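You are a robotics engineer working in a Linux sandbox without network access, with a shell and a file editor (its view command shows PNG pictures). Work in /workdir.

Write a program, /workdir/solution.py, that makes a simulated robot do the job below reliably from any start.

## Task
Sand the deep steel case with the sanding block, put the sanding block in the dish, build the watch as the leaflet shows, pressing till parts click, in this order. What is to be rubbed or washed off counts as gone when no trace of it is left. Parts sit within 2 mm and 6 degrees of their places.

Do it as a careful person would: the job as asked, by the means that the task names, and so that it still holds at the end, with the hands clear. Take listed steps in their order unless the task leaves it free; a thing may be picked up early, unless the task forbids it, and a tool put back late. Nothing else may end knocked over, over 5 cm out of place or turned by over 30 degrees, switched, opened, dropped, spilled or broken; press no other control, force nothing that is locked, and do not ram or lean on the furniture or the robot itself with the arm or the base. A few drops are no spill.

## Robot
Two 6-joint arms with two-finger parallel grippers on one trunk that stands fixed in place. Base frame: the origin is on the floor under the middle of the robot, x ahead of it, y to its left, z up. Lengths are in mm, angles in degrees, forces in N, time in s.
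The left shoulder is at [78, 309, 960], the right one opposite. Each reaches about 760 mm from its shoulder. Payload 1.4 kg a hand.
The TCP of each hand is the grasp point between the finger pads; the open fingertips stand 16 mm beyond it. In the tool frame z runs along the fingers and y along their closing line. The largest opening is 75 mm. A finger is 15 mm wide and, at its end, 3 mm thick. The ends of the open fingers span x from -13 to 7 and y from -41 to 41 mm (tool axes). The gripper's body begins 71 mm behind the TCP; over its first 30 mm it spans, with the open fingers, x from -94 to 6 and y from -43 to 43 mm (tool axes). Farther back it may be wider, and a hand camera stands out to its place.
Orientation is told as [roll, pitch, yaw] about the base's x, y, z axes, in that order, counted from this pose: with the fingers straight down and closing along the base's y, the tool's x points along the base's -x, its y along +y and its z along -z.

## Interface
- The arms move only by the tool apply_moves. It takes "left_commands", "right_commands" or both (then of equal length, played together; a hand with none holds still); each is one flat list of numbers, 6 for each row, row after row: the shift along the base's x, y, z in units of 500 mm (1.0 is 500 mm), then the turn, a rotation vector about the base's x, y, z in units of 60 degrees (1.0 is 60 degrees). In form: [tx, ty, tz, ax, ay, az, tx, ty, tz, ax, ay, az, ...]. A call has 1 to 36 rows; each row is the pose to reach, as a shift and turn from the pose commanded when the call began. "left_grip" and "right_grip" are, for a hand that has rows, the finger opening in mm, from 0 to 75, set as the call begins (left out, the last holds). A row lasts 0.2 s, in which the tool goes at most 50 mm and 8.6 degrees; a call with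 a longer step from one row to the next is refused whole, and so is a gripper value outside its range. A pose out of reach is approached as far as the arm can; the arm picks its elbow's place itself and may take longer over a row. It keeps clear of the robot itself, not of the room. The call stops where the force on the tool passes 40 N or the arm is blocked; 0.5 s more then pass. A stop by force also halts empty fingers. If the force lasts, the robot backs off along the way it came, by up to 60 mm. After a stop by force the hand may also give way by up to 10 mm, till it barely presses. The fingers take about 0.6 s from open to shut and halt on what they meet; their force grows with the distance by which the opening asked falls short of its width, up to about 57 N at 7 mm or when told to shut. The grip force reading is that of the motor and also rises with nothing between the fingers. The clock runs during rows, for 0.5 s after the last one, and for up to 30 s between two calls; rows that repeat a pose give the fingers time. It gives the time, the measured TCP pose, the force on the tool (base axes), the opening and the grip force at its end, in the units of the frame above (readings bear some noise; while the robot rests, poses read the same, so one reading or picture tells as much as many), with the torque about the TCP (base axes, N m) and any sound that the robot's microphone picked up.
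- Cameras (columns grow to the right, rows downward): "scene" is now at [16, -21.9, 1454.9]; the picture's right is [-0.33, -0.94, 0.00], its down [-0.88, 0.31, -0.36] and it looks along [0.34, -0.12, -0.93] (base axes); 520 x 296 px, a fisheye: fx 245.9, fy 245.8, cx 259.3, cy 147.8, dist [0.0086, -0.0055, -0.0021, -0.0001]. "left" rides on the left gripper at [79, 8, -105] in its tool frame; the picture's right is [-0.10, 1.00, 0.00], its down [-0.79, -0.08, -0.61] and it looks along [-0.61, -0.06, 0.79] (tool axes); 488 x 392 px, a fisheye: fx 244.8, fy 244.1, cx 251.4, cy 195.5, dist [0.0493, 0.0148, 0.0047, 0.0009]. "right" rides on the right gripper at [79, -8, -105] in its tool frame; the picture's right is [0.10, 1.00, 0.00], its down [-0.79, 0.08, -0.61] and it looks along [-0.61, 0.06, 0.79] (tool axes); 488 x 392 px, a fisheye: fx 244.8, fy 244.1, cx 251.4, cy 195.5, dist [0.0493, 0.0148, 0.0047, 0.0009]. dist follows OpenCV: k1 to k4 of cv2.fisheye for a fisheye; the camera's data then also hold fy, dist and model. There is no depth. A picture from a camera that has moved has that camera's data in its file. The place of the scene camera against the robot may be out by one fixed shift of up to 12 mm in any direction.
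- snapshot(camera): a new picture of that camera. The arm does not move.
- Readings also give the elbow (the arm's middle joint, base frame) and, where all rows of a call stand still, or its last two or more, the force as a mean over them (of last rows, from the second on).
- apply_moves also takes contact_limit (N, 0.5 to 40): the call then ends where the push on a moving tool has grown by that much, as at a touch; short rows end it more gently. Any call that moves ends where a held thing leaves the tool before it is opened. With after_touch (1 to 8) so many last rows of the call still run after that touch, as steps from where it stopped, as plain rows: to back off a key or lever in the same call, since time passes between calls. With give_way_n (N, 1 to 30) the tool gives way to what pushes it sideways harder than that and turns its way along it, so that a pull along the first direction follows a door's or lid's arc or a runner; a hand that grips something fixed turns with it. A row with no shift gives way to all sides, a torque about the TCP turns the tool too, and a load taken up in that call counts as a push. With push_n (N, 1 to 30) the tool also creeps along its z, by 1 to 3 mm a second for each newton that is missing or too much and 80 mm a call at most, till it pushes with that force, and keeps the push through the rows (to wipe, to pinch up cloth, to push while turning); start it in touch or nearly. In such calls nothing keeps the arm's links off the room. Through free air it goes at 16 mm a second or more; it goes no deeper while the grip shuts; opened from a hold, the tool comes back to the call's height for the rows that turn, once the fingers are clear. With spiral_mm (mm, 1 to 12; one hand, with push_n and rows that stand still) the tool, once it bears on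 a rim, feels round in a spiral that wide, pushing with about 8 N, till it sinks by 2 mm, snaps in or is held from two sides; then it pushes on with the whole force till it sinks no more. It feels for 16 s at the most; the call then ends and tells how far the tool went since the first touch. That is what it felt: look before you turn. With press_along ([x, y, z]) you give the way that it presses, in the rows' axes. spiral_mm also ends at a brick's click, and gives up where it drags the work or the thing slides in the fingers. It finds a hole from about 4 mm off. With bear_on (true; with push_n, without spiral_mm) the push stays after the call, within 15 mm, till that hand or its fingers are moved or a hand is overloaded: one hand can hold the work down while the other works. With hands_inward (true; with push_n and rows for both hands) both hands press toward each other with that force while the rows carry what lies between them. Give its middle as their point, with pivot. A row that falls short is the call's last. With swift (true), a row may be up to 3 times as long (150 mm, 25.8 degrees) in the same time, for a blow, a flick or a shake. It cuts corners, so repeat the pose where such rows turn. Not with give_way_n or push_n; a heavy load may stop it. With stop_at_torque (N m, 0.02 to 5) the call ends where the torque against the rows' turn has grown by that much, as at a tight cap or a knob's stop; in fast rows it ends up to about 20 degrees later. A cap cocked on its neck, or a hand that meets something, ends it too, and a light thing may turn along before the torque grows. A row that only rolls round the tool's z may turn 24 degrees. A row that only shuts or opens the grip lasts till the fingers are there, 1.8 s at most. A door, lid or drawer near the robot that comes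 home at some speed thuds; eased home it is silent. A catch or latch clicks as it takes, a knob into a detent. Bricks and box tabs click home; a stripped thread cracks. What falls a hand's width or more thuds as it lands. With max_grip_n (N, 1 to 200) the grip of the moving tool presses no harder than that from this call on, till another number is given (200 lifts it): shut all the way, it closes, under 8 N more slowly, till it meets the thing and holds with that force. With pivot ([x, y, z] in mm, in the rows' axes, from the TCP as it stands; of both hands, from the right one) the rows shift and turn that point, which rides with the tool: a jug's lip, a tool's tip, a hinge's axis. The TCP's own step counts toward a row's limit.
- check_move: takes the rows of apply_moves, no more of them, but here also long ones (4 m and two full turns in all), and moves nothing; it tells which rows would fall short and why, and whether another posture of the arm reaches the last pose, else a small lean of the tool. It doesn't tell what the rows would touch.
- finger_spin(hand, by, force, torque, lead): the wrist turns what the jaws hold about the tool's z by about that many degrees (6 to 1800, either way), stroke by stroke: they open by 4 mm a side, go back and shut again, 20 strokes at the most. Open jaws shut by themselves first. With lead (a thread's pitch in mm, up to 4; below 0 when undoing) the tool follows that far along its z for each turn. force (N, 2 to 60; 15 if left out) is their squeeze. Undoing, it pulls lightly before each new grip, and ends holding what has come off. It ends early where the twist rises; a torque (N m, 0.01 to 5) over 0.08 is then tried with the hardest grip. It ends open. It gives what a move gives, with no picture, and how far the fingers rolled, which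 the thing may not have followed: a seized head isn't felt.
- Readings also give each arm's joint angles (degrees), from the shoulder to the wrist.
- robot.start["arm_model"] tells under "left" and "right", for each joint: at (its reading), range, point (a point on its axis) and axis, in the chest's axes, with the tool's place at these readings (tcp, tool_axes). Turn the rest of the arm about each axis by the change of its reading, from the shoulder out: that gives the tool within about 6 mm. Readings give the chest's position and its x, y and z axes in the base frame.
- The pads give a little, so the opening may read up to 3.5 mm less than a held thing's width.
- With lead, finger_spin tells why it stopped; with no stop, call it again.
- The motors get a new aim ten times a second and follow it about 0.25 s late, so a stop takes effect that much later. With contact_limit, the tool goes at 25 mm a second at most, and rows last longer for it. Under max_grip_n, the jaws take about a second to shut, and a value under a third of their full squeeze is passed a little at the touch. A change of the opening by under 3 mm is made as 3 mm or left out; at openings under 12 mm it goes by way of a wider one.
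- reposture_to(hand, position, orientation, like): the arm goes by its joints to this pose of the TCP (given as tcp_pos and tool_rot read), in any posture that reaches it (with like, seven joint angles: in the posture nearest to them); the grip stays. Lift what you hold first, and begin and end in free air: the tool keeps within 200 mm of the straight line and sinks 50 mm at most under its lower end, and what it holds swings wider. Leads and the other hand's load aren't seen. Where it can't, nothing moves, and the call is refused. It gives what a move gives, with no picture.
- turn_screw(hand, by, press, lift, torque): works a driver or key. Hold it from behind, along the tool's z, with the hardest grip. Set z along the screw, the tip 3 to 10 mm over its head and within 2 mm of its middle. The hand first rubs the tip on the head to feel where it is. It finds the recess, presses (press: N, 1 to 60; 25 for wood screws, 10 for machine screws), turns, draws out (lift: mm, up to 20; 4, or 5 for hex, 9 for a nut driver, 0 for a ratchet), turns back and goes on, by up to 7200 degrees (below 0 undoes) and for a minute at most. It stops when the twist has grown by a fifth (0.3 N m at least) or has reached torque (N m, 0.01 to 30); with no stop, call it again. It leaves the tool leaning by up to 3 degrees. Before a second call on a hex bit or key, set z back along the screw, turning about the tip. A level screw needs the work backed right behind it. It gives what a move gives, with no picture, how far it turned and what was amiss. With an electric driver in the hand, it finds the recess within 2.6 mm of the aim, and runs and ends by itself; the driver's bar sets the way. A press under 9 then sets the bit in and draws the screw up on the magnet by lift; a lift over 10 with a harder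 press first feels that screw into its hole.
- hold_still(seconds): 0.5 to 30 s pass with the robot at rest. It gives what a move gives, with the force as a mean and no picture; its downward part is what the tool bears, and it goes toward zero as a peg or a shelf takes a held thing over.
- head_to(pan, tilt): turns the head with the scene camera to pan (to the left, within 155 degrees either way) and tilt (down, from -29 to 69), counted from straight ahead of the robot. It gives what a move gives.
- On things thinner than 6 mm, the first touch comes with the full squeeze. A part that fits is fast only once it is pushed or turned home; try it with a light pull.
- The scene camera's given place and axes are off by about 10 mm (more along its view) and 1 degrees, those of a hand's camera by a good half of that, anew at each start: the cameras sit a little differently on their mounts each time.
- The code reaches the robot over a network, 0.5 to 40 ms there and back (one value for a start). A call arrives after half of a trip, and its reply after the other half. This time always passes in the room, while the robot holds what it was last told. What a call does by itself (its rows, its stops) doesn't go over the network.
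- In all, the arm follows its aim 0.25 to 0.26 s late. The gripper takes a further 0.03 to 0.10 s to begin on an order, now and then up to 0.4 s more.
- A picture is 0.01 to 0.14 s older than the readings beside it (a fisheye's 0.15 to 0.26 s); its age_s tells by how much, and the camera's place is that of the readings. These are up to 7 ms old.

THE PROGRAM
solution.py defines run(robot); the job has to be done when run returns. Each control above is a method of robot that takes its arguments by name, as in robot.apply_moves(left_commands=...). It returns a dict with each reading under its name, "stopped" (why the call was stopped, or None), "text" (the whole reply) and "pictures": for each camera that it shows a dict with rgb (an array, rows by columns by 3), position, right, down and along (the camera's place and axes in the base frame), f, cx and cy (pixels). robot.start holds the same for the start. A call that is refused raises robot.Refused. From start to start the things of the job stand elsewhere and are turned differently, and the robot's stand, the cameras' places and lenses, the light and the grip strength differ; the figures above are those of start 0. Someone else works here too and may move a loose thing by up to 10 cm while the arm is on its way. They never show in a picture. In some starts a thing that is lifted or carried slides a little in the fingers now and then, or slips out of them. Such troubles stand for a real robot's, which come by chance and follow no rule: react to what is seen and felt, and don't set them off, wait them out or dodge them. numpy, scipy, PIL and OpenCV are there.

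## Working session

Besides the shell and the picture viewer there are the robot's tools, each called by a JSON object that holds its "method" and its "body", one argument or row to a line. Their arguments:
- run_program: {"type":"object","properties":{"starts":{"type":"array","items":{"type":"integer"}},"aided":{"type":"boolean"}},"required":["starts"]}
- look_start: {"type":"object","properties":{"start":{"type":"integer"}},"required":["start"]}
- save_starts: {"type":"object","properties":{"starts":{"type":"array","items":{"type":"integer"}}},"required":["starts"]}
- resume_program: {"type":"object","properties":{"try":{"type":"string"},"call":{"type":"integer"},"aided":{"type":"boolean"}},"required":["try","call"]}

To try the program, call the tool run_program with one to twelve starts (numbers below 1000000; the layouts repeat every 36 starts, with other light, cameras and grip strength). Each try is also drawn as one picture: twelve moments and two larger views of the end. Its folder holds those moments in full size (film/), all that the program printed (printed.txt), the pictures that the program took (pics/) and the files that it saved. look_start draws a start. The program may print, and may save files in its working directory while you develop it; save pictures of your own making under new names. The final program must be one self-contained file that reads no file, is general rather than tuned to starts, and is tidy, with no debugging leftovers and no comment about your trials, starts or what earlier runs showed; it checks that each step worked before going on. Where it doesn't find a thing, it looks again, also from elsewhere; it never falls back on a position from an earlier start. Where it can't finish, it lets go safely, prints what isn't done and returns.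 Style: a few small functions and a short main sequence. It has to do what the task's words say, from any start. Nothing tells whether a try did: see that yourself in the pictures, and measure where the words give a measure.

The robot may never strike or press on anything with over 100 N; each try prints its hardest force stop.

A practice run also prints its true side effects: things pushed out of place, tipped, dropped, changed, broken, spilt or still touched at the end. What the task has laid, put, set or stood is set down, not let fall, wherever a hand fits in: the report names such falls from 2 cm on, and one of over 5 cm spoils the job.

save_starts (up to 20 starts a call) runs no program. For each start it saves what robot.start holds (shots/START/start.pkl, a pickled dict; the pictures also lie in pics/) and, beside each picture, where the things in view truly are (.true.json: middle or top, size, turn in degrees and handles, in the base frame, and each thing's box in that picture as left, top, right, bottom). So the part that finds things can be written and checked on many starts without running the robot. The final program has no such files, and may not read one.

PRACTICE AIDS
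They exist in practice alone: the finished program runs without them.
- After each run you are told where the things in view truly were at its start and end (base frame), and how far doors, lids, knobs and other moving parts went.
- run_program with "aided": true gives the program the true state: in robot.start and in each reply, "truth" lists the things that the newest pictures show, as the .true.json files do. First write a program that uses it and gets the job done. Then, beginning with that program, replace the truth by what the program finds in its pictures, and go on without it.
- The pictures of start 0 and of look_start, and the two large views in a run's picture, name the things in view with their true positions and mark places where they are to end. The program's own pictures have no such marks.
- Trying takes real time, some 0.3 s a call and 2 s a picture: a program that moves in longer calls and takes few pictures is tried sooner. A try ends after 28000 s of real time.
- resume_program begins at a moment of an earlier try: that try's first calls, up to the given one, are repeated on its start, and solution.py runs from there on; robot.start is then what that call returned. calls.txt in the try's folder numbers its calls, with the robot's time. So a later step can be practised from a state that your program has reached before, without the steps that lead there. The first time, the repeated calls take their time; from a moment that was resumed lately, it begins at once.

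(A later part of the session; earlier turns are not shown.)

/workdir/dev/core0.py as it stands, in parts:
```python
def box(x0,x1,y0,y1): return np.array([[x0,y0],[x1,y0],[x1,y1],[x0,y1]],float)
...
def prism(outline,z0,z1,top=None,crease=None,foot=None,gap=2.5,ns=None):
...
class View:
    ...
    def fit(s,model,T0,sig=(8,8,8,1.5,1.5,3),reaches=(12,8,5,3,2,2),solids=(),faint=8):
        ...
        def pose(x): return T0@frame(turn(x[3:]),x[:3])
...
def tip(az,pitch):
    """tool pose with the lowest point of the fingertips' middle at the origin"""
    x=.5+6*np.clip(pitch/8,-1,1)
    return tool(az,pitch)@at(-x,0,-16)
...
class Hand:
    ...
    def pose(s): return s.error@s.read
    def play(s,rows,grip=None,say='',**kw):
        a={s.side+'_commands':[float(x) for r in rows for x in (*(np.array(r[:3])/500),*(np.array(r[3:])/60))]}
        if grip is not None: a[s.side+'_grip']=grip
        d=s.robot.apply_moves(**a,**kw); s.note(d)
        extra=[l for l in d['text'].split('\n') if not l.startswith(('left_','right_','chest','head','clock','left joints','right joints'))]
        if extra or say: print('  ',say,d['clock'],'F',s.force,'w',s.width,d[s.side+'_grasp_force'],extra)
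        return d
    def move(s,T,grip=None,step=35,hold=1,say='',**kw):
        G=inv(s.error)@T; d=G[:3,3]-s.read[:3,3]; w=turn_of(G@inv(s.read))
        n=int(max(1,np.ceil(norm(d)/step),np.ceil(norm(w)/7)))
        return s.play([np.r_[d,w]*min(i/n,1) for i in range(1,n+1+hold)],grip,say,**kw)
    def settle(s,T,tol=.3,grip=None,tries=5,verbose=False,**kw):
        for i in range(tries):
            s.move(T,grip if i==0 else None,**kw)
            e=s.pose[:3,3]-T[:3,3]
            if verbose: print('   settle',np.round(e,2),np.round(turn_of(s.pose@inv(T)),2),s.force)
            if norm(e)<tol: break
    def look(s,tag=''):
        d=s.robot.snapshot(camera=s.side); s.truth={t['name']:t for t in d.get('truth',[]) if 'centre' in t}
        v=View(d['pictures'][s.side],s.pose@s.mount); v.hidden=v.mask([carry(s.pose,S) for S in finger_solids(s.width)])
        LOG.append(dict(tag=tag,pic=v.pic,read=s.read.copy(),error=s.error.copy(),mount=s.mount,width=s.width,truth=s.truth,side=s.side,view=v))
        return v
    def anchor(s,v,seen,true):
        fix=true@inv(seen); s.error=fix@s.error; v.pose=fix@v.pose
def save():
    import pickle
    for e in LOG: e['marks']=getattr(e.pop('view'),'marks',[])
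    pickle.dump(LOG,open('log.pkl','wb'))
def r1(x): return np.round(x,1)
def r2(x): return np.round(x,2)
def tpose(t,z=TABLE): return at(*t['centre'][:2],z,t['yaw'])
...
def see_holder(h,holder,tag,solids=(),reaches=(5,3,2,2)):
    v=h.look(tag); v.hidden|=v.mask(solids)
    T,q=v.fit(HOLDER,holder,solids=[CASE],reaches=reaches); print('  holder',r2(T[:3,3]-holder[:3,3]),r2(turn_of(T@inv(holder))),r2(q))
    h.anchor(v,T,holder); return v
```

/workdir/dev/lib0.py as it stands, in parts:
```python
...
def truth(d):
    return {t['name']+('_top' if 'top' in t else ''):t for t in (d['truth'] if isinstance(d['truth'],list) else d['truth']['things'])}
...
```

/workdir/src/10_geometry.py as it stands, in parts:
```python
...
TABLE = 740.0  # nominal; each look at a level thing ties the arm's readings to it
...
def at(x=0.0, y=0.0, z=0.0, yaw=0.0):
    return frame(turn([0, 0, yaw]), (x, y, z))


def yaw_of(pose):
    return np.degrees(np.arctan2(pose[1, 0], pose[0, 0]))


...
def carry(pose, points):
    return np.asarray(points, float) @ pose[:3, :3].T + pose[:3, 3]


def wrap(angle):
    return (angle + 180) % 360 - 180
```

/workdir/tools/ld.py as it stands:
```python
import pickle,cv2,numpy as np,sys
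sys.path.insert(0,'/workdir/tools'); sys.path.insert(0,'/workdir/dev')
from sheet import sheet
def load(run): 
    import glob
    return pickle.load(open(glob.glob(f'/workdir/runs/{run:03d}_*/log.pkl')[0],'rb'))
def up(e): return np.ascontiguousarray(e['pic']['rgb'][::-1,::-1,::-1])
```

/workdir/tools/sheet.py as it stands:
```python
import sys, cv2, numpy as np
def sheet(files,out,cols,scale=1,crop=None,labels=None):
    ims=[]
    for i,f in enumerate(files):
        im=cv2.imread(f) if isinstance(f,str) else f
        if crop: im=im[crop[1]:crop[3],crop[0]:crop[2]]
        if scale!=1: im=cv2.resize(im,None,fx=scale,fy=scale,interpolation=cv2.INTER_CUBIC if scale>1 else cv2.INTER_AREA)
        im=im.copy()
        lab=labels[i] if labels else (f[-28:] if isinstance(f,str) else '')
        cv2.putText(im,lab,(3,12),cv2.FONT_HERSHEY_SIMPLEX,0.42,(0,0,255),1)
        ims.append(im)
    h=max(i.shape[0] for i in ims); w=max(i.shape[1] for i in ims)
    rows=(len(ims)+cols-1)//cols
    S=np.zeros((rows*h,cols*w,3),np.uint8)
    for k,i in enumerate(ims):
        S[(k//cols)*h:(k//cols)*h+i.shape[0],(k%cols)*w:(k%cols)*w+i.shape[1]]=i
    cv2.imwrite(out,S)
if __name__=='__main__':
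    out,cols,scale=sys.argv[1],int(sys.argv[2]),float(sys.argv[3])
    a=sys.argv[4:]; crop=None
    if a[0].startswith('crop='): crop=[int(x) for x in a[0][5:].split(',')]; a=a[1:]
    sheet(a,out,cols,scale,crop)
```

```bash
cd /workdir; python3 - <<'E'
import sys; sys.path.insert(0,'tools')
from ld import *
L=load(5)
print([(i,e['tag']) for i,e in enumerate(L)])
E
python3 tools/show.py 5 3 5 n170,120,320,260 0 1 rust; cat runs/005_start24/printed.txt | tail -40
```

```text
[(0, 'h0'), (1, 'h'), (2, 'h'), (3, 'h'), (4, 'h'), (5, 'h'), (6, 'h'), (7, 'h'), (8, 'h'), (9, 'h'), (10, 'blk'), (11, 'blk'), (12, 'blk'), (13, 'hb'), (14, 'rub'), (15, 'rust'), (16, 'rub'), (17, 'rust'), (18, 'rub'), (19, 'rust'), (20, 'rub'), (21, 'rust')]
   settle [ 1.07 -0.55  0.17] [-0.18  0.08 -0.06] [ 1.5 -1.  -0.6]
   settle [-1.17  0.8  -0.14] [-0.06  0.14 -0.04] [ 1.4 -0.2 -0.5]
   settle [-0.53  0.    0.53] [-0.18  0.08 -0.06] [-1.8  0.   0.1]
   settle [ 1.38 -0.26  0.77] [-0.07 -0.5   0.29] [ 2.5 -1.2  0.2]
   settle [ 0.4  -0.59  1.19] [ 0.21 -0.28  0.12] [-0.1  0.3  1. ]
  holder [ 0.51 -0.98 -0.77] [-0.17 -0.29 -0.15] 0.8
block az 53.0
[1.17 0.33 0.72] 0.453125
   grip 59.0 F [-0.8  0.9  0.8] w 24.8 52.3 []
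{'name': 'sanding block', 'centre': [346.0, 116.0, 810.0], 'size': [44.0, 25.0, 22.0], 'yaw': -128.0, 'tilt': 0, 'foot_top_z': [799.0, 821.0]}
  holder [-0.31  3.78 -0.82] [-0.05 -0.03  1.52] 0.81
{'name': 'sanding block', 'centre': [466.0, 98.0, 800.0], 'size': [44.0, 25.0, 22.0], 'yaw': 159.0, 'tilt': 2, 'foot_top_z': [788.0, 811.0]}
   push 71.2 F [-0.5  0.1  4.4] w 24.5 53.1 []
[ 1.3 -0.2 -3.3]
   rub 79.0 F [ 1.2 -1.6  9.5] w 24.5 53.3 []
[ 1.9 -0.5 -3.9]
   rub 86.7 F [ 1.4 -1.2  9.6] w 24.5 53.1 []
[ 2.6 -1.1 -4. ]
{'name': 'sanding block', 'centre': [469.0, 99.0, 785.0], 'size': [44.0, 25.0, 22.0], 'yaw': 160.0, 'tilt': 2, 'foot_top_z': [773.0, 797.0]} {'name': 'deep steel case', 'centre': [473.0, 100.0, 768.0], 'size': [59.0, 49.0, 12.0], 'yaw': -90.0, 'tilt': 0, 'foot_top_z': [762.0, 774.0]}
   push 96.2 F [-1.1  0.4  3.5] w 24.5 52.8 []
[ 0.9 -0.4 -3.6]
   rub 103.9 F [ 1.9 -1.8  9.7] w 24.5 52.7 []
[ 3.1 -1.6 -4. ]
   rub 111.6 F [ 1.1 -0.2  8.3] w 24.5 52.8 []
[ 3.6 -1.5 -3.9]
{'name': 'sanding block', 'centre': [470.0, 99.0, 785.0], 'size': [44.0, 25.0, 22.0], 'yaw': 160.0, 'tilt': 2, 'foot_top_z': [773.0, 797.0]} {'name': 'deep steel case', 'centre': [473.0, 100.0, 768.0], 'size': [59.0, 49.0, 12.0], 'yaw': -89.0, 'tilt': 0, 'foot_top_z': [762.0, 774.0]}
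   push 119.2 F [0.6 0.4 5.1] w 24.5 52.8 []
[ 1.5 -0.2 -3.6]
   rub 126.9 F [ 1.2 -0.6  9.5] w 24.5 52.9 []
[ 2.7 -0.8 -4.1]
   rub 134.6 F [-4.6  1.9  9.8] w 24.5 53.9 []
[ 3.2 -0.7 -4.2]
{'name': 'sanding block', 'centre': [470.0, 100.0, 785.0], 'size': [44.0, 25.0, 22.0], 'yaw': 160.0, 'tilt': 2, 'foot_top_z': [773.0, 797.0]} {'name': 'deep steel case', 'centre': [473.0, 100.0, 768.0], 'size': [59.0, 49.0, 12.0], 'yaw': -88.0, 'tilt': 0, 'foot_top_z': [762.0, 774.0]}
   push 144.1 F [-0.3  0.9  3.9] w 24.5 53.1 []
[ 1.4 -0.6 -3.4]
   rub 151.8 F [ 1.5 -1.1  8.7] w 24.5 52.3 []
[ 3.3 -1.7 -4.2]
   rub 159.5 F [ 1.7 -0.1  8.1] w 24.5 52.8 []
[ 3.8 -2.2 -4.2]
{'name': 'sanding block', 'centre': [470.0, 99.0, 785.0], 'size': [44.0, 25.0, 22.0], 'yaw': 160.0, 'tilt': 1, 'foot_top_z': [773.0, 796.0]} {'name': 'deep steel case', 'centre': [472.0, 99.0, 768.0], 'size': [59.0, 49.0, 12.0], 'yaw': -87.0, 'tilt': 0, 'foot_top_z': [762.0, 774.0]}
```

View /workdir/v/a.png

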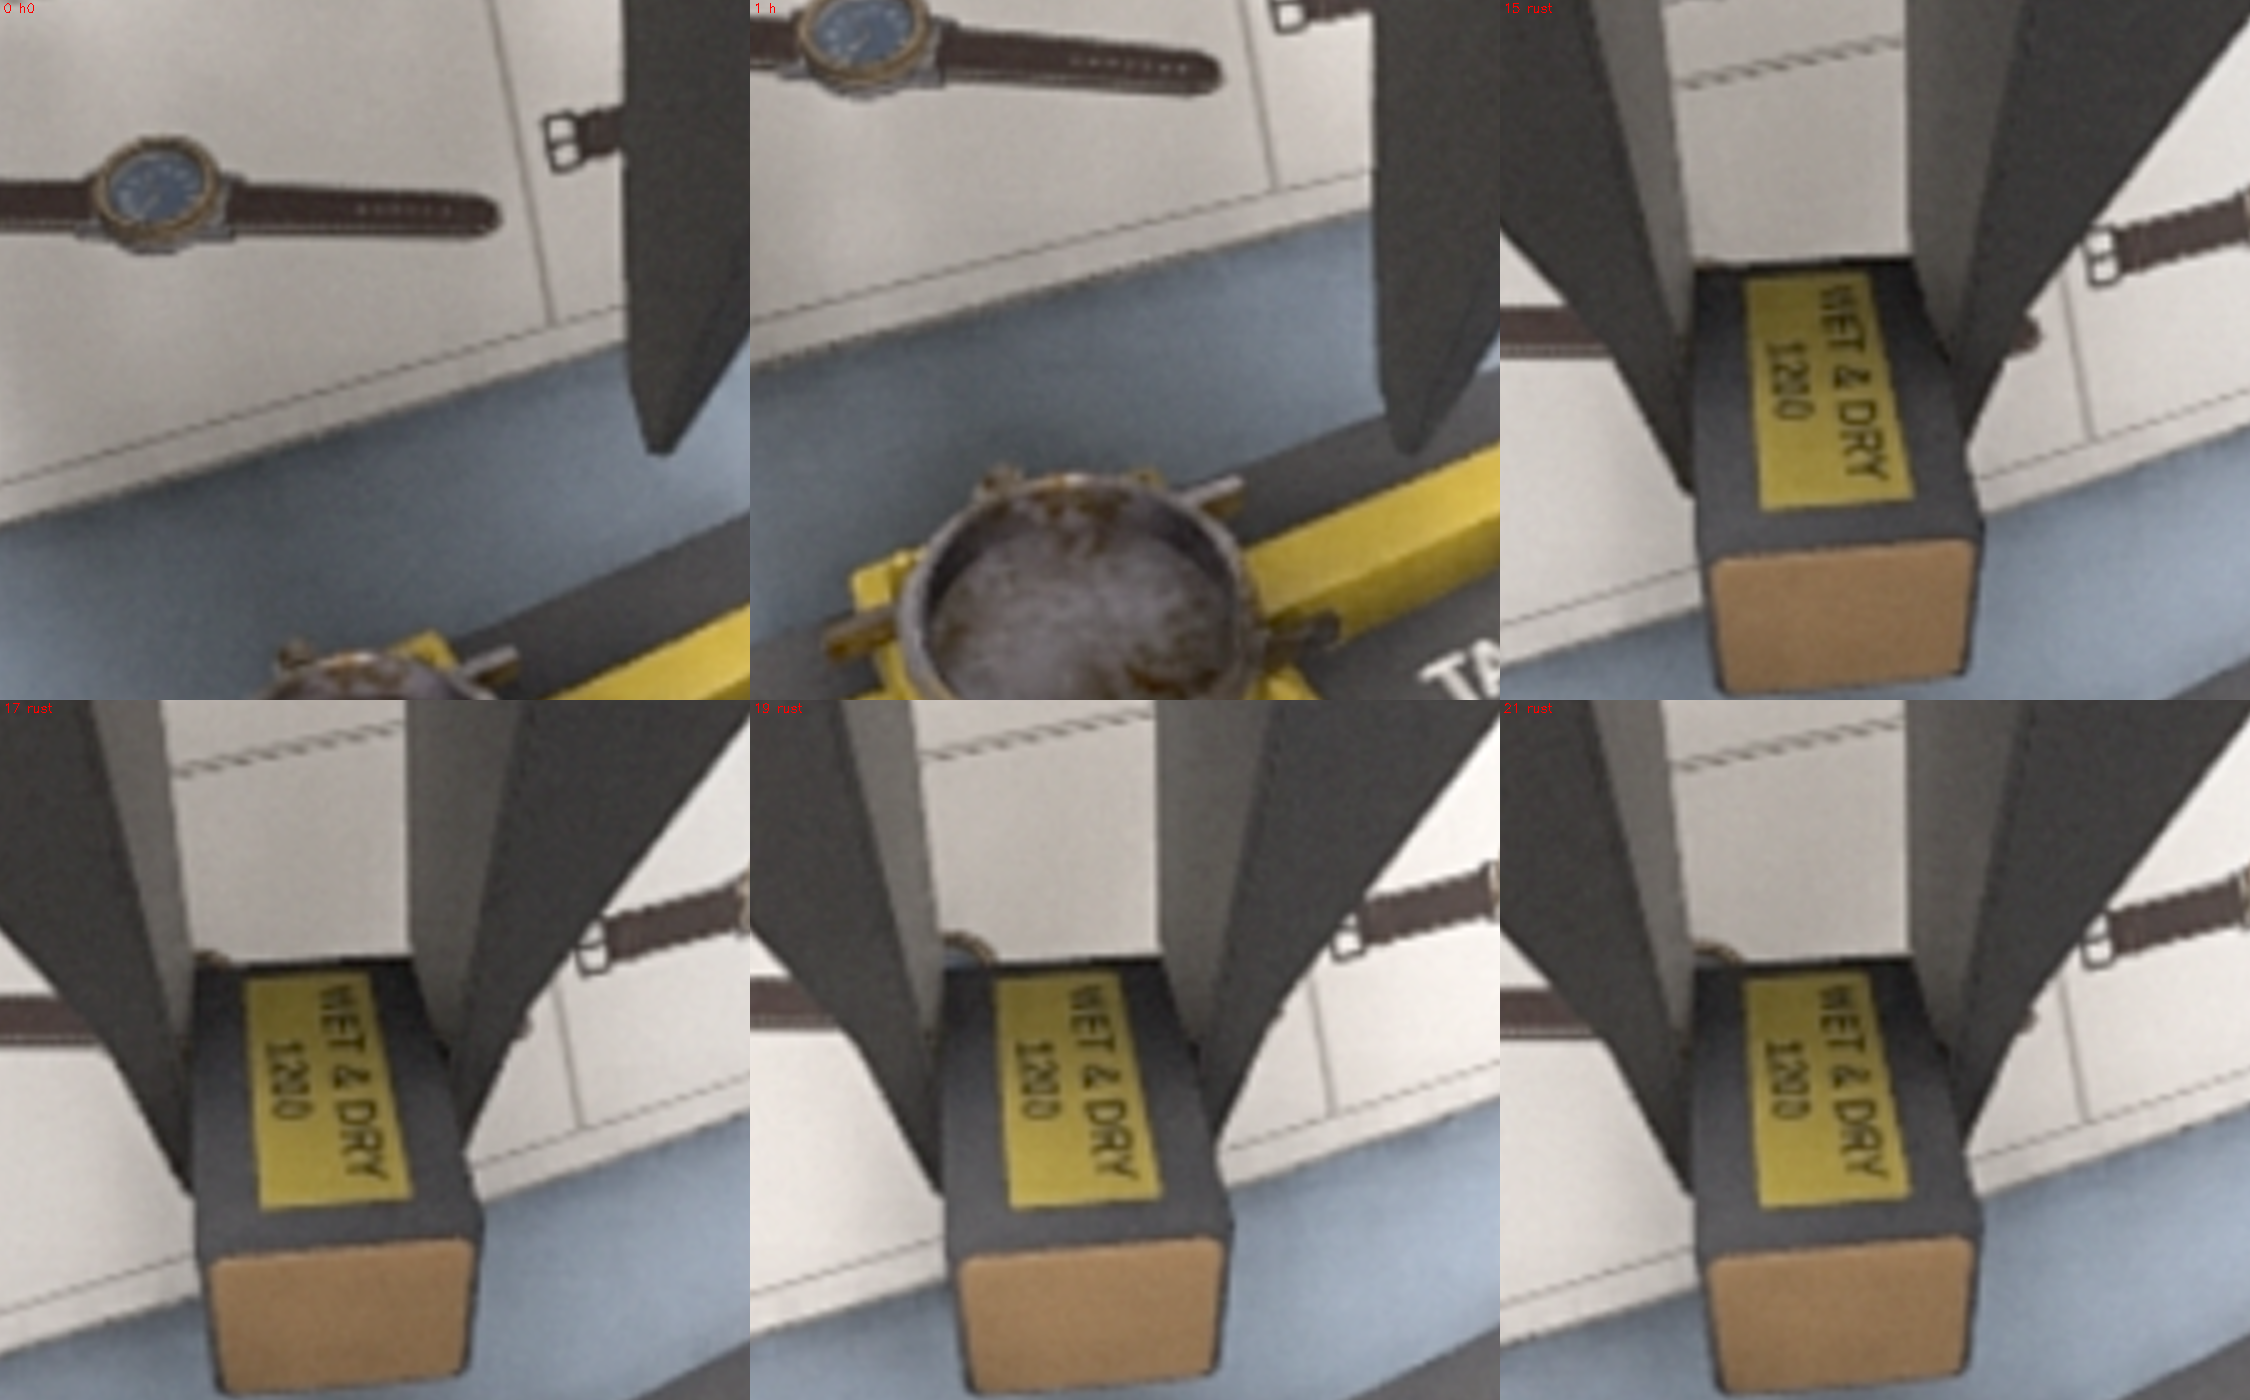

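```bash
cd /workdir; python3 tools/show.py 5 3 4 n160,210,330,392 1 5 rust
```

```text
(no output)
```

View /workdir/v/a.png

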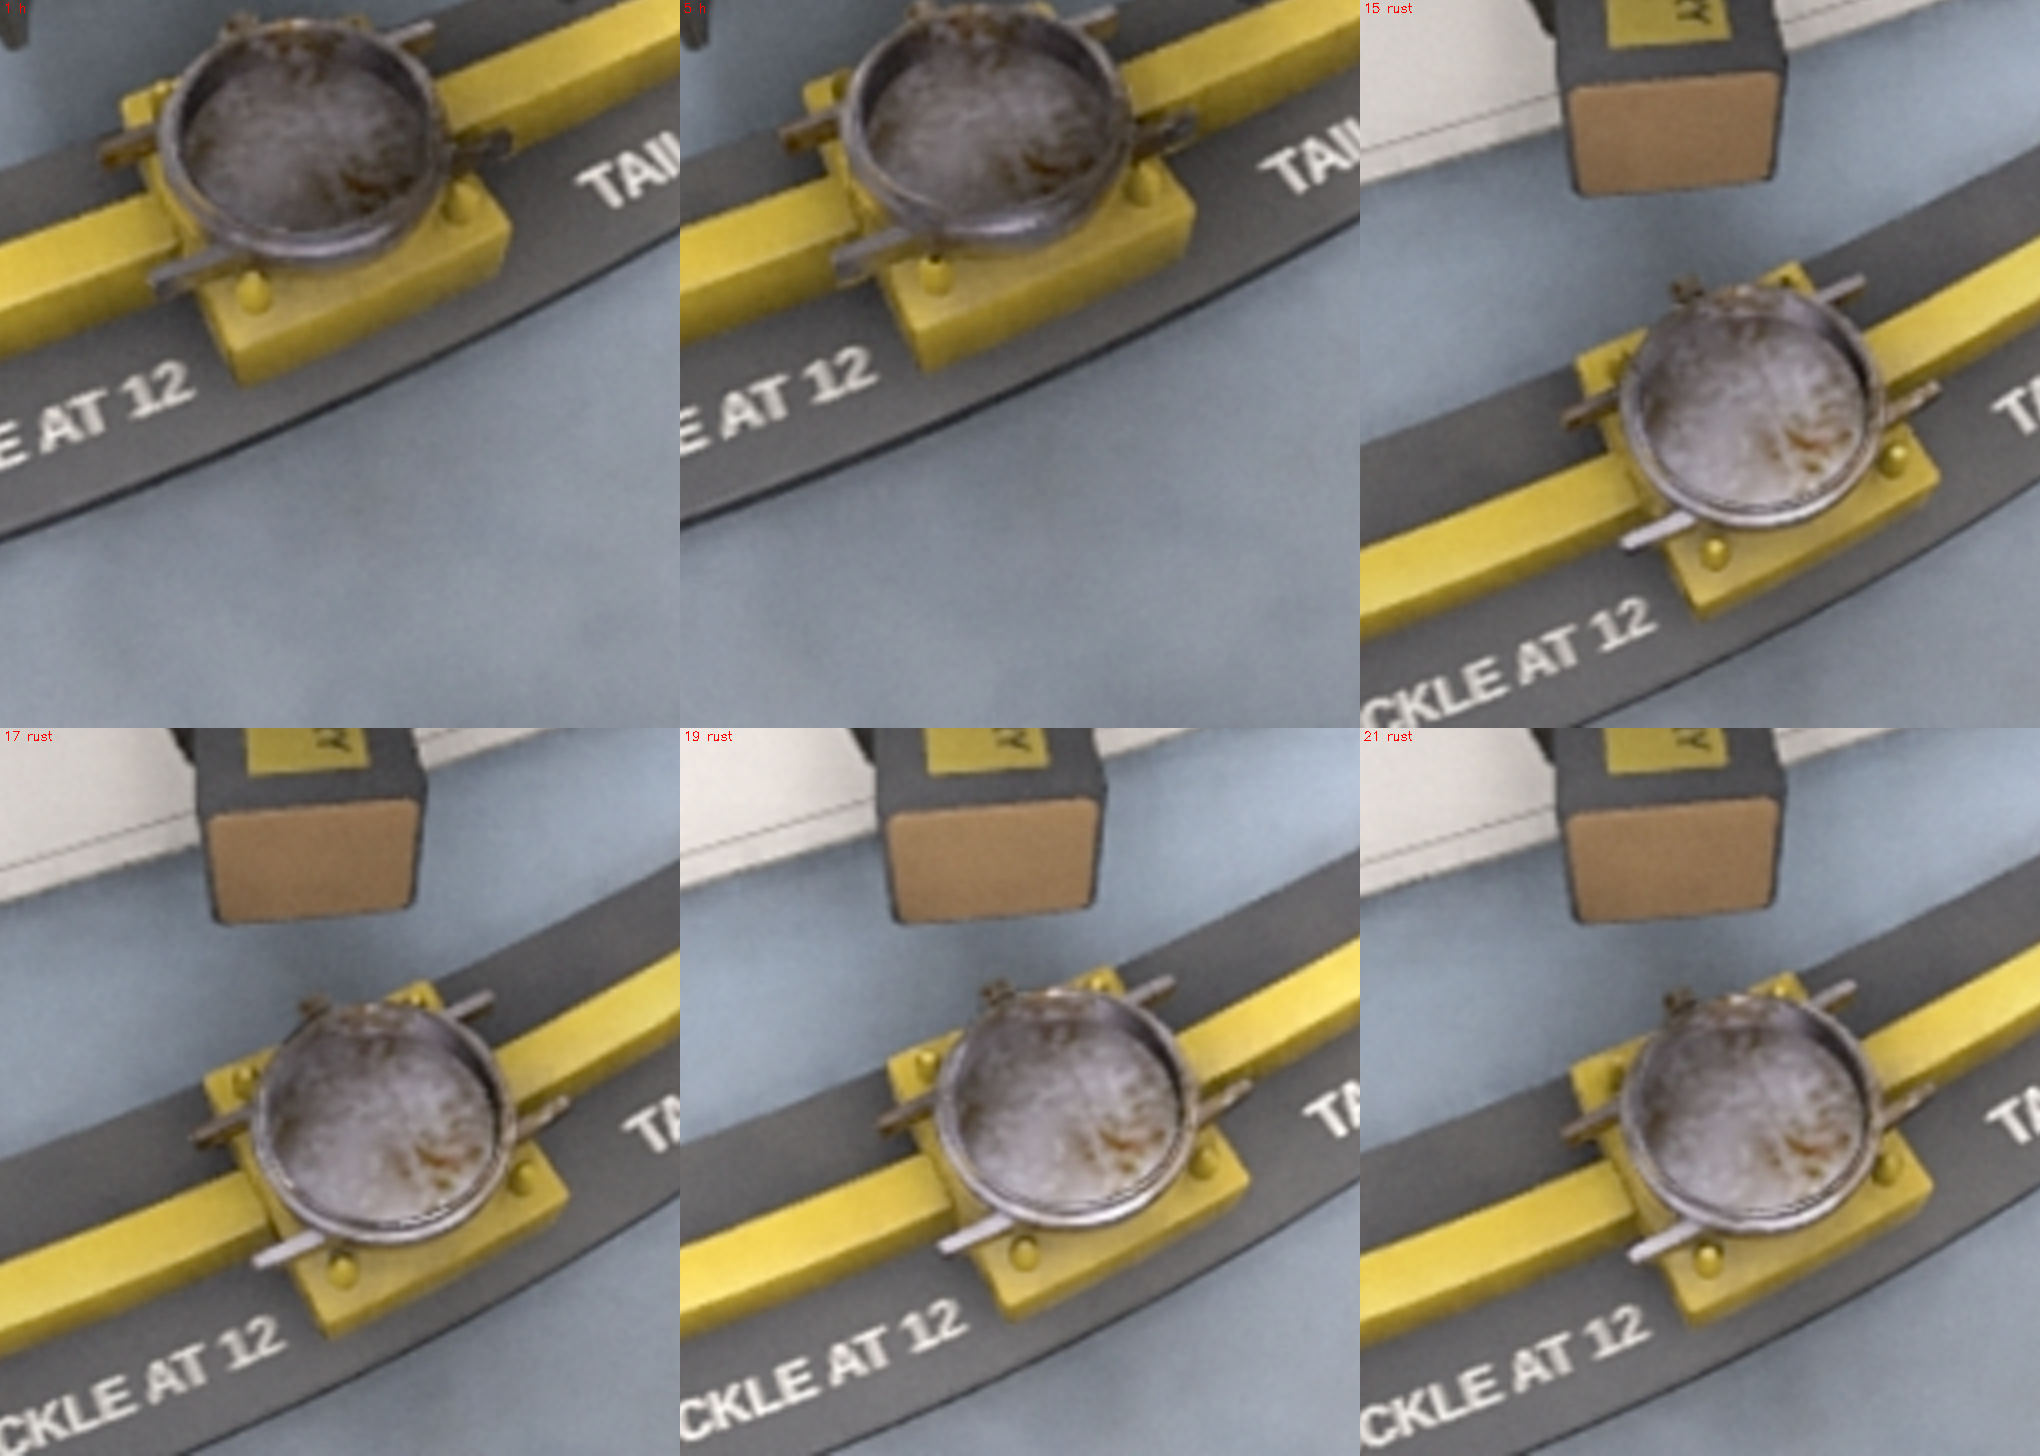

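```bash
cd /workdir; ls runs/005_start24 runs/005_start24/film; grep -n "push" runs/005_start24/calls.txt | cut -c1-200 | head; tail -5 runs/005_start24/calls.txt | cut -c1-200; cat shots/24/pics/000_scene.true.json | head -c 3000
```

```text
runs/005_start24:
calls.txt
film
film.png
log.pkl
pics
printed.txt
solution.py

runs/005_start24/film:
00_0s.png
01_12s.png
02_23s.png
03_39s.png
04_50s.png
05_63s.png
06_79s.png
07_92s.png
08_112s.png
09_135s.png
10_152s.png
11_167s.png
126 163.6 s apply_moves
127 164.5 s apply_moves
128 165.4 s apply_moves
129 166.4 s apply_moves
130 167.3 s apply_moves
{"time_s": 0.0, "things": [{"name": "sanding block", "centre": [349.0, 115.0, 751.0], "size": [44.0, 25.0, 22.0], "yaw": -127.0, "tilt": 0, "foot_top_z": [740.0, 762.0], "box": [227, 118, 242, 134]}, {"name": "deep steel case", "centre": [472.0, 100.0, 768.0], "size": [59.0, 49.0, 12.0], "yaw": -90.0, "tilt": 0, "foot_top_z": [762.0, 773.0], "box": [235, 85, 253, 98]}, {"name": "dish", "top": [480.0, -125.0, 744.0], "size": [84.0, 74.0], "yaw": -90.0}, {"name": "movement ring", "centre": [416.0, 302.0, 759.0], "size": [37.0, 37.0, 4.0], "yaw": -120.0, "tilt": 0, "foot_top_z": [757.0, 762.0]}, {"name": "dial movement", "centre": [381.0, 241.0, 760.0], "size": [37.0, 37.0, 7.0], "yaw": 170.0, "tilt": 0, "foot_top_z": [757.0, 764.0], "box": [192, 107, 203, 117]}, {"name": "domed watch glass", "centre": [367.0, 330.0, 759.0], "size": [40.0, 40.0, 5.0], "yaw": -120.0, "tilt": 0, "foot_top_z": [757.0, 762.0]}, {"name": "fluted bezel", "centre": [332.0, 269.0, 760.0], "size": [46.0, 46.0, 7.0], "yaw": -120.0, "tilt": 0, "foot_top_z": [757.0, 764.0], "box": [180, 119, 195, 131]}, {"name": "buckle strap", "centre": [321.0, -181.0, 742.0], "size": [85.0, 24.0, 4.0], "yaw": 14.0, "tilt": 0,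 "foot_top_z": [740.0, 744.0], "box": [319, 131, 333, 157]}, {"name": "tail strap", "centre": [347.0, -25.0, 759.0], "size": [114.0, 21.0, 4.0], "yaw": -92.0, "tilt": 0, "foot_top_z": [757.0, 761.0], "box": [261, 123, 293, 135]}, {"name": "strap rest", "centre": [325.0, -25.0, 748.0], "size": [120.0, 90.0, 17.0], "yaw": -92.0, "tilt": 0, "foot_top_z": [740.0, 757.0], "box": [257, 122, 297, 154]}, {"name": "watch parts board", "centre": [374.0, 285.0, 749.0], "size": [135.0, 120.0, 19.0], "yaw": -120.0, "tilt": 0, "foot_top_z": [740.0, 759.0], "box": [162, 93, 212, 140]}, {"name": "dish", "centre": [480.0, -125.0, 747.0], "size": [90.0, 80.0, 14.0], "yaw": -90.0, "tilt": 0, "foot_top_z": [740.0, 754.0], "box": [297, 89, 324, 111]}, {"name": "watch leaflet", "centre": [655.0, 77.0, 873.0], "size": [420.0, 193.0, 265.0], "yaw": -94.0, "tilt": 0, "foot_top_z": [740.0, 1005.0], "box": [192, -11, 318, 78]}, {"name": "red tin", "centre": [390.0, -345.0, 752.0], "size": [51.0, 51.0, 24.0], "yaw": -80.0, "tilt": 0, "foot_top_z": [740.0, 764.0], "box": [364, 121, 379, 137]}]}
```

```bash
cd /workdir; cat > dev/e4.py <<'E'
BLOCK=prism(box(-22,22,-12.5,12.5),0,22,(0,0,-1),None,(0,0,-1))
def run(robot):
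    try: go(robot)
    finally: save()
def go(robot):
    L=Hand(robot,'left'); T={t['name']:t for t in robot.start['truth'] if 'centre' in t}
    R=Hand(robot,'right'); R.move(at(300,-350,960)@tip(0,0))
    holder=at(*T['deep steel case']['centre'][:2],TABLE)
    L.move(holder@at(0,0,150)@tip(-20,10))
    L.move(holder@at(10,0,75)@tip(-20,10))
    see_holder(L,holder,'h0',reaches=(24,16,10,6,3,2,2))
    blk=tpose(T['sanding block']); az=wrap(2*(yaw_of(blk)+20))/2-20
    L.move(at(0,0,30)@L.pose)
    L.settle(at(*blk[:2,3],TABLE+45)@tip(az,10),grip=50,tries=2)
    v=L.look('blk'); B,q=v.fit(BLOCK,blk,sig=(6,6,3,.5,.5,3)); print(r2(B[:3,3]-blk[:3,3]),q); L.anchor(v,B,blk)
    L.settle(at(*blk[:2,3],TABLE+8)@tip(az,10),tol=.6,tries=3)
    L.move(L.pose,grip=0,hold=5,say='grip')
    held=inv(L.pose)@blk
    L.move(at(0,0,60)@L.pose)
    A=holder@at(0,0,33.5,yaw_of(blk)-az-20)
    L.settle(at(0,0,12)@A@inv(held),tol=1,tries=2)
    sol=lambda:[carry(L.pose@held,[[x,y,z] for x in (-23,23) for y in (-13,13) for z in (0,22)])]
    see_holder(L,holder,'hb',solids=sol(),reaches=(8,5,3,2,2))
    def rust():
        L.move(at(0,0,15)@A@inv(held)); L.settle(at(38,-14,35)@A@inv(held),tries=2); L.look('rust')
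        L.move(at(0,0,15)@A@inv(held)); L.settle(at(0,0,2)@A@inv(held),tol=.6,tries=2)
    rust()
    for f,ax,ay in ((6,0,18),(12,0,18),(12,12,0),(20,0,18),(20,10,10)):
        L.play([[0]*6]*6,push_n=f,press_along=[0,0,-1],say='push')
        for s in (1,-2,2,-1):
            L.play([[s*ax*min(i,3)/3,s*ay*min(i,3)/3,0,0,0,0] for i in range(1,5)],push_n=f,press_along=[0,0,-1],say='one')
            print(r1((L.pose@held)[:3,3]-A[:3,3]))
        L.look('rub'); print(L.truth.get('sanding block'),L.truth.get('deep steel case'))
        for j in range(3):
            L.play([[ax*np.sin(i*np.pi/4.5+(np.pi/2 if ax and ay else 0))-(ax if ay else 0),ay*np.sin(i*np.pi/4.5),0,0,0,0] for i in range(1,37)],push_n=f,press_along=[0,0,-1],say='rub')
            print(r1((L.pose@held)[:3,3]-A[:3,3]))
        L.look('rub'); print(L.truth.get('sanding block'),L.truth.get('deep steel case'))
        rust()
    L.move(at(0,0,15)@A@inv(held))
E
cat src/10_geometry.py dev/core0.py dev/e4.py > solution.py
```

```text
(no output)
```

{"method": "run_program", "body": {
  "starts": [24],
  "aided": true
}}

```text
start 24: the program ran to its end; ended at 207 s after 108 calls; force stops 0; side effects: ww block is still touched; picture: runs/006_start24/film.png
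truly, at the start (base frame, mm): sanding block middle [349.0, 115.0, 751.0], turned -127.0 degrees; deep steel case middle [472.0, 100.0, 768.0], turned -90.0 degrees; dish top [480.0, -125.0, 744.0], turned -90.0 degrees; movement ring middle [416.0, 302.0, 759.0], turned -120.0 degrees; dial movement middle [381.0, 241.0, 760.0], turned 170.0 degrees; domed watch glass middle [367.0, 330.0, 759.0], turned -120.0 degrees; fluted bezel middle [332.0, 269.0, 760.0], turned -120.0 degrees; buckle strap middle [321.0, -181.0, 742.0], turned 14.0 degrees; tail strap middle [347.0, -25.0, 759.0], turned -92.0 degrees; strap rest middle [325.0, -25.0, 748.0], turned -92.0 degrees; watch parts board middle [374.0, 285.0, 749.0], turned -120.0 degrees; dish middle [480.0, -125.0, 747.0], turned -90.0 degrees; watch leaflet middle [655.0, 77.0, 873.0], turned -94.0 degrees; red tin middle [390.0, -345.0, 752.0], turned -80.0 degrees
truly, at the end (base frame, mm): sanding block middle [469.0, 101.0, 795.0], turned 160.0 degrees; deep steel case middle [473.0, 100.0, 768.0], turned -91.0 degrees; dish top [480.0, -125.0, 744.0], turned -90.0 degrees; movement ring middle [416.0, 302.0, 759.0], turned -120.0 degrees; dial movement middle [381.0, 241.0, 760.0], turned 170.0 degrees; domed watch glass middle [367.0, 330.0, 759.0], turned -120.0 degrees; fluted bezel middle [332.0, 269.0, 760.0], turned -120.0 degrees; buckle strap middle [321.0, -181.0, 742.0], turned 14.0 degrees; tail strap middle [347.0, -25.0, 759.0], turned -92.0 degrees; watch leaflet middle [655.0, 77.0, 873.0], turned -94.0 degrees; strap rest middle [325.0, -25.0, 748.0], turned -92.0 degrees; watch parts board middle [374.0, 285.0, 749.0], turned -120.0 degrees; dish middle [480.0, -125.0, 747.0],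 turned -90.0 degrees; red tin middle [390.0, -345.0, 752.0], turned -80.0 degrees; parcel box left front ear middle [369.0, -442.0, 741.0], turned to -0.0 degrees (shut 90.0, open 0.0); parcel box left side middle [461.0, -442.0, 741.0], turned to 0.0 degrees (shut 90.0, open 0.0)
truly, parts that move: parcel box left front ear turns from 90 (shut) to 0 (open) degrees: -0 at the start, -0 to -0 on the way, -0 at the end; parcel box left side turns from 90 (shut) to 0 (open) degrees: 0 at the start, 0 to 0 on the way, 0 at the end; parcel box inner wall turns from 90 (shut) to 0 (open) degrees: 0 at the start, 0 to 0 on the way, 0 at the end; parcel box wall top turns from 90 (shut) to 0 (open) degrees: -0 at the start, -0 to -0 on the way, -0 at the end
 5.3 -1.7 -1.2]
   rub 128.0 F [-4.   2.4 14.9] w 24.1 52.7 []
[ 5.8 -1.8 -1.2]
{'name': 'sanding block', 'centre': [477.0, 99.0, 785.0], 'size': [44.0, 25.0, 22.0], 'yaw': 160.0, 'tilt': 0, 'foot_top_z': [773.0, 796.0]} {'name': 'deep steel case', 'centre': [473.0, 100.0, 768.0], 'size': [59.0, 49.0, 12.0], 'yaw': -90.0, 'tilt': 0, 'foot_top_z': [762.0, 774.0]}
   push 135.6 F [ 1.9 -0.3 12.3] w 24.1 52.8 []
   one 136.9 F [ 0.2 -2.5 17.4] w 24.1 53.2 []
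[ 2.2  2.6 -0.8]
   one 138.2 F [-5.4  5.8 19.7] w 24.1 52.8 []
[ 0.6 -3.6 -1.1]
   one 139.6 F [-3.9 -0.9 20.2] w 24.1 53.2 []
[ 2.4  2.2 -1.6]
   one 140.9 F [-5.9  2.  20.4] w 24.1 52.9 []
[ 1.6 -0.9 -1.7]
{'name': 'sanding block', 'centre': [472.0, 100.0, 785.0], 'size': [44.0, 25.0, 22.0], 'yaw': 160.0, 'tilt': 1, 'foot_top_z': [773.0, 796.0]} {'name': 'deep steel case', 'centre': [473.0, 100.0, 768.0], 'size': [59.0, 49.0, 12.0], 'yaw': -90.0, 'tilt': 1, 'foot_top_z': [762.0, 774.0]}
   rub 148.6 F [-2.6  1.1 22.4] w 24.1 52.5 []
[ 3.2 -0.5 -1.7]
   rub 156.3 F [-0.9  1.2 22.2] w 24.1 53.1 []
[ 4.1 -0.5 -1.9]
   rub 164.0 F [-2.4  1.6 22.4] w 24.5 52.9 []
[ 4.4 -1.5 -2. ]
{'name': 'sanding block', 'centre': [475.0, 99.0, 785.0], 'size': [44.0, 25.0, 22.0], 'yaw': 160.0, 'tilt': 1, 'foot_top_z': [773.0, 796.0]} {'name': 'deep steel case', 'centre': [473.0, 100.0, 768.0], 'size': [59.0, 49.0, 12.0], 'yaw': -90.0, 'tilt': 1, 'foot_top_z': [762.0, 775.0]}
   push 171.9 F [-4.8  1.6 13.1] w 24.5 52.8 []
   one 173.2 F [-4.8  0.3 16.7] w 24.5 52.9 []
[ 1.6  2.2 -0.5]
   one 174.5 F [-4.9  6.9 20. ] w 24.5 52.6 []
[-1.2 -2.7 -1.8]
   one 175.8 F [-7.5  0.8 18.9] w 24.5 52.6 []
[ 1.6  2.4 -1.3]
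   one 177.1 F [-4.3  1.8 20.9] w 24.5 53.1 []
[ 0.2 -0.9 -1.7]
{'name': 'sanding block', 'centre': [471.0, 101.0, 785.0], 'size': [44.0, 25.0, 22.0], 'yaw': 160.0, 'tilt': 2, 'foot_top_z': [773.0, 797.0]} {'name': 'deep steel case', 'centre': [473.0, 100.0, 768.0], 'size': [59.0, 49.0, 12.0], 'yaw': -90.0, 'tilt': 2, 'foot_top_z': [762.0, 775.0]}
   rub 184.9 F [-4.2  2.7 20.8] w 24.5 52.5 []
[ 1.7  0.4 -1.7]
   rub 192.6 F [-7.1  4.1 21.1] w 24.5 52.6 []
[ 2.1  0.3 -1.8]
   rub 200.3 F [-5.   3.5 20.9] w 24.5 53.0 []
[ 2.8 -0.1 -1.7]
{'name': 'sanding block', 'centre': [473.0, 100.0, 786.0], 'size': [44.0, 25.0, 22.0], 'yaw': 160.0, 'tilt': 4, 'foot_top_z': [773.0, 798.0]} {'name': 'deep steel case', 'centre': [473.0, 100.0, 769.0], 'size': [59.0, 49.0, 12.0], 'yaw': -90.0, 'tilt': 4, 'foot_top_z': [761.0, 777.0]}
```

```bash
cd /workdir; head -60 runs/006_start24/printed.txt | cut -c1-200; python3 tools/show.py 6 3 6 n190,250,320,375 rust
```

```text
left mount [-0.55  1.73 -7.74] [ 0.15 -0.25  0.03] 0.98
right mount [-3.42 -1.95  1.84] [0.02 0.14 0.13] 0.95
  holder [-1.21 -2.73 -3.25] [-1.33  1.04 -1.25] 0.76
[-1.88 -3.59 -0.1 ] 0.546875
   grip 14.8 F [-0.7  0.5  0.6] w 24.1 53.2 []
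  holder [1.82 3.77 0.52] [-0.01 -0.32  0.15] 0.82
   push 27.4 F [-2.3  0.6  5.4] w 24.1 52.8 []
   one 28.7 F [ 1.2 -2.6  7.3] w 24.1 53.1 []
[3.2 2.2 1.7]
   one 30.0 F [-0.6  2.8  6.9] w 24.1 53.5 []
[ 3.8 -9.4  0.5]
   one 31.4 F [-1.2 -1.1  8.6] w 24.1 52.9 []
[ 6.3 -4.4  0.4]
   one 32.7 F [-6.   2.7  7.3] w 24.1 52.4 []
[ 5.1 -7.3  0.3]
{'name': 'sanding block', 'centre': [476.0, 94.0, 785.0], 'size': [44.0, 25.0, 22.0], 'yaw': 160.0, 'tilt': 2, 'foot_top_z': [773.0, 797.0]} {'name': 'deep steel case', 'centre': [472.0, 99.0, 768.0],
   rub 40.4 F [-2.6  0.2  7.5] w 24.1 53.1 []
[ 6.3 -5.7  0.4]
   rub 48.1 F [ 2.3 -1.9  8.9] w 24.1 52.7 []
[ 6.8 -5.9  0.7]
   rub 55.8 F [ 2.4 -0.2  8.6] w 24.1 52.8 []
[ 7.1 -5.7  0.6]
{'name': 'sanding block', 'centre': [477.0, 93.0, 785.0], 'size': [44.0, 25.0, 22.0], 'yaw': 160.0, 'tilt': 1, 'foot_top_z': [773.0, 797.0]} {'name': 'deep steel case', 'centre': [473.0, 100.0, 768.0]
   push 63.5 F [0.7 0.1 7.3] w 24.1 52.8 []
   one 64.8 F [ 1.5 -3.3 12.2] w 24.1 52.8 []
[4.4 0.9 0.6]
   one 66.1 F [-4.3  4.9 12.6] w 24.1 53.2 []
[ 3.6 -5.2 -0.2]
   one 67.4 F [ 0.9 -2.2 14.1] w 24.1 52.9 []
[ 5.4 -0.   0.5]
   one 68.7 F [-3.6  1.2 12.9] w 24.1 52.7 []
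[ 4.6 -3.  -0.5]
{'name': 'sanding block', 'centre': [475.0, 98.0, 785.0], 'size': [44.0, 25.0, 22.0], 'yaw': 160.0, 'tilt': 1, 'foot_top_z': [773.0, 796.0]} {'name': 'deep steel case', 'centre': [472.0, 99.0, 768.0],
   rub 76.5 F [ 0.8 -1.6 13.7] w 24.1 53.1 []
[ 6.6 -2.7 -0.5]
   rub 84.2 F [ 2.2 -2.4 13.9] w 24.1 52.8 []
[ 7.7 -2.1 -0.5]
   rub 91.9 F [ 0.3  0.1 15.1] w 24.5 52.7 []
[10.3 -4.4 -0.8]
{'name': 'sanding block', 'centre': [480.0, 96.0, 785.0], 'size': [44.0, 25.0, 22.0], 'yaw': 160.0, 'tilt': 1, 'foot_top_z': [773.0, 796.0]} {'name': 'deep steel case', 'centre': [472.0, 99.0, 768.0],
   push 99.5 F [-0.3  0.4  8.3] w 24.1 53.2 []
   one 100.8 F [-3.9  0.9 11.2] w 24.1 53.4 []
[5.3 0.4 0.1]
   one 102.2 F [-2.5  3.8 13.3] w 24.1 52.9 []
[ 3.5 -2.2 -0.2]
   one 103.5 F [-4.4  2.2 13. ] w 24.1 53.0 []
[ 5.5  0.4 -0.4]
   one 104.8 F [-0.7  0.  14.2] w 24.1 53.0 []
[ 4.5 -1.1 -0.8]
{'name': 'sanding block', 'centre': [475.0, 100.0, 785.0], 'size': [44.0, 25.0, 22.0], 'yaw': 160.0, 'tilt': 0, 'foot_top_z': [773.0, 796.0]} {'name': 'deep steel case', 'centre': [473.0, 100.0, 768.0
   rub 112.5 F [-4.2  3.1 13.6] w 24.1 52.6 []
[ 5.  -1.1 -1. ]
   rub 120.2 F [-3.2  1.3 13.4] w 24.1 52.4 []
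[ 5.3 -1.7 -1.2]
   rub 128.0 F [-4.   2.4 14.9] w 24.1 52.7 []
[ 5.8 -1.8 -1.2]
{'name': 'sanding block', 'centre': [477.0, 99.0, 785.0], 'size': [44.0, 25.0, 22.0], 'yaw': 160.0, 'tilt': 0, 'foot_top_z': [773.0, 796.0]} {'name': 'deep steel case', 'centre': [473.0, 100.0, 768.0]
   push 135.6 F [ 1.9 -0.3 12.3] w 24.1 52.8 []
   one 136.9 F [ 0.2 -2.5 17.4] w 24.1 53.2 []
[ 2.2  2.6 -0.8]
```

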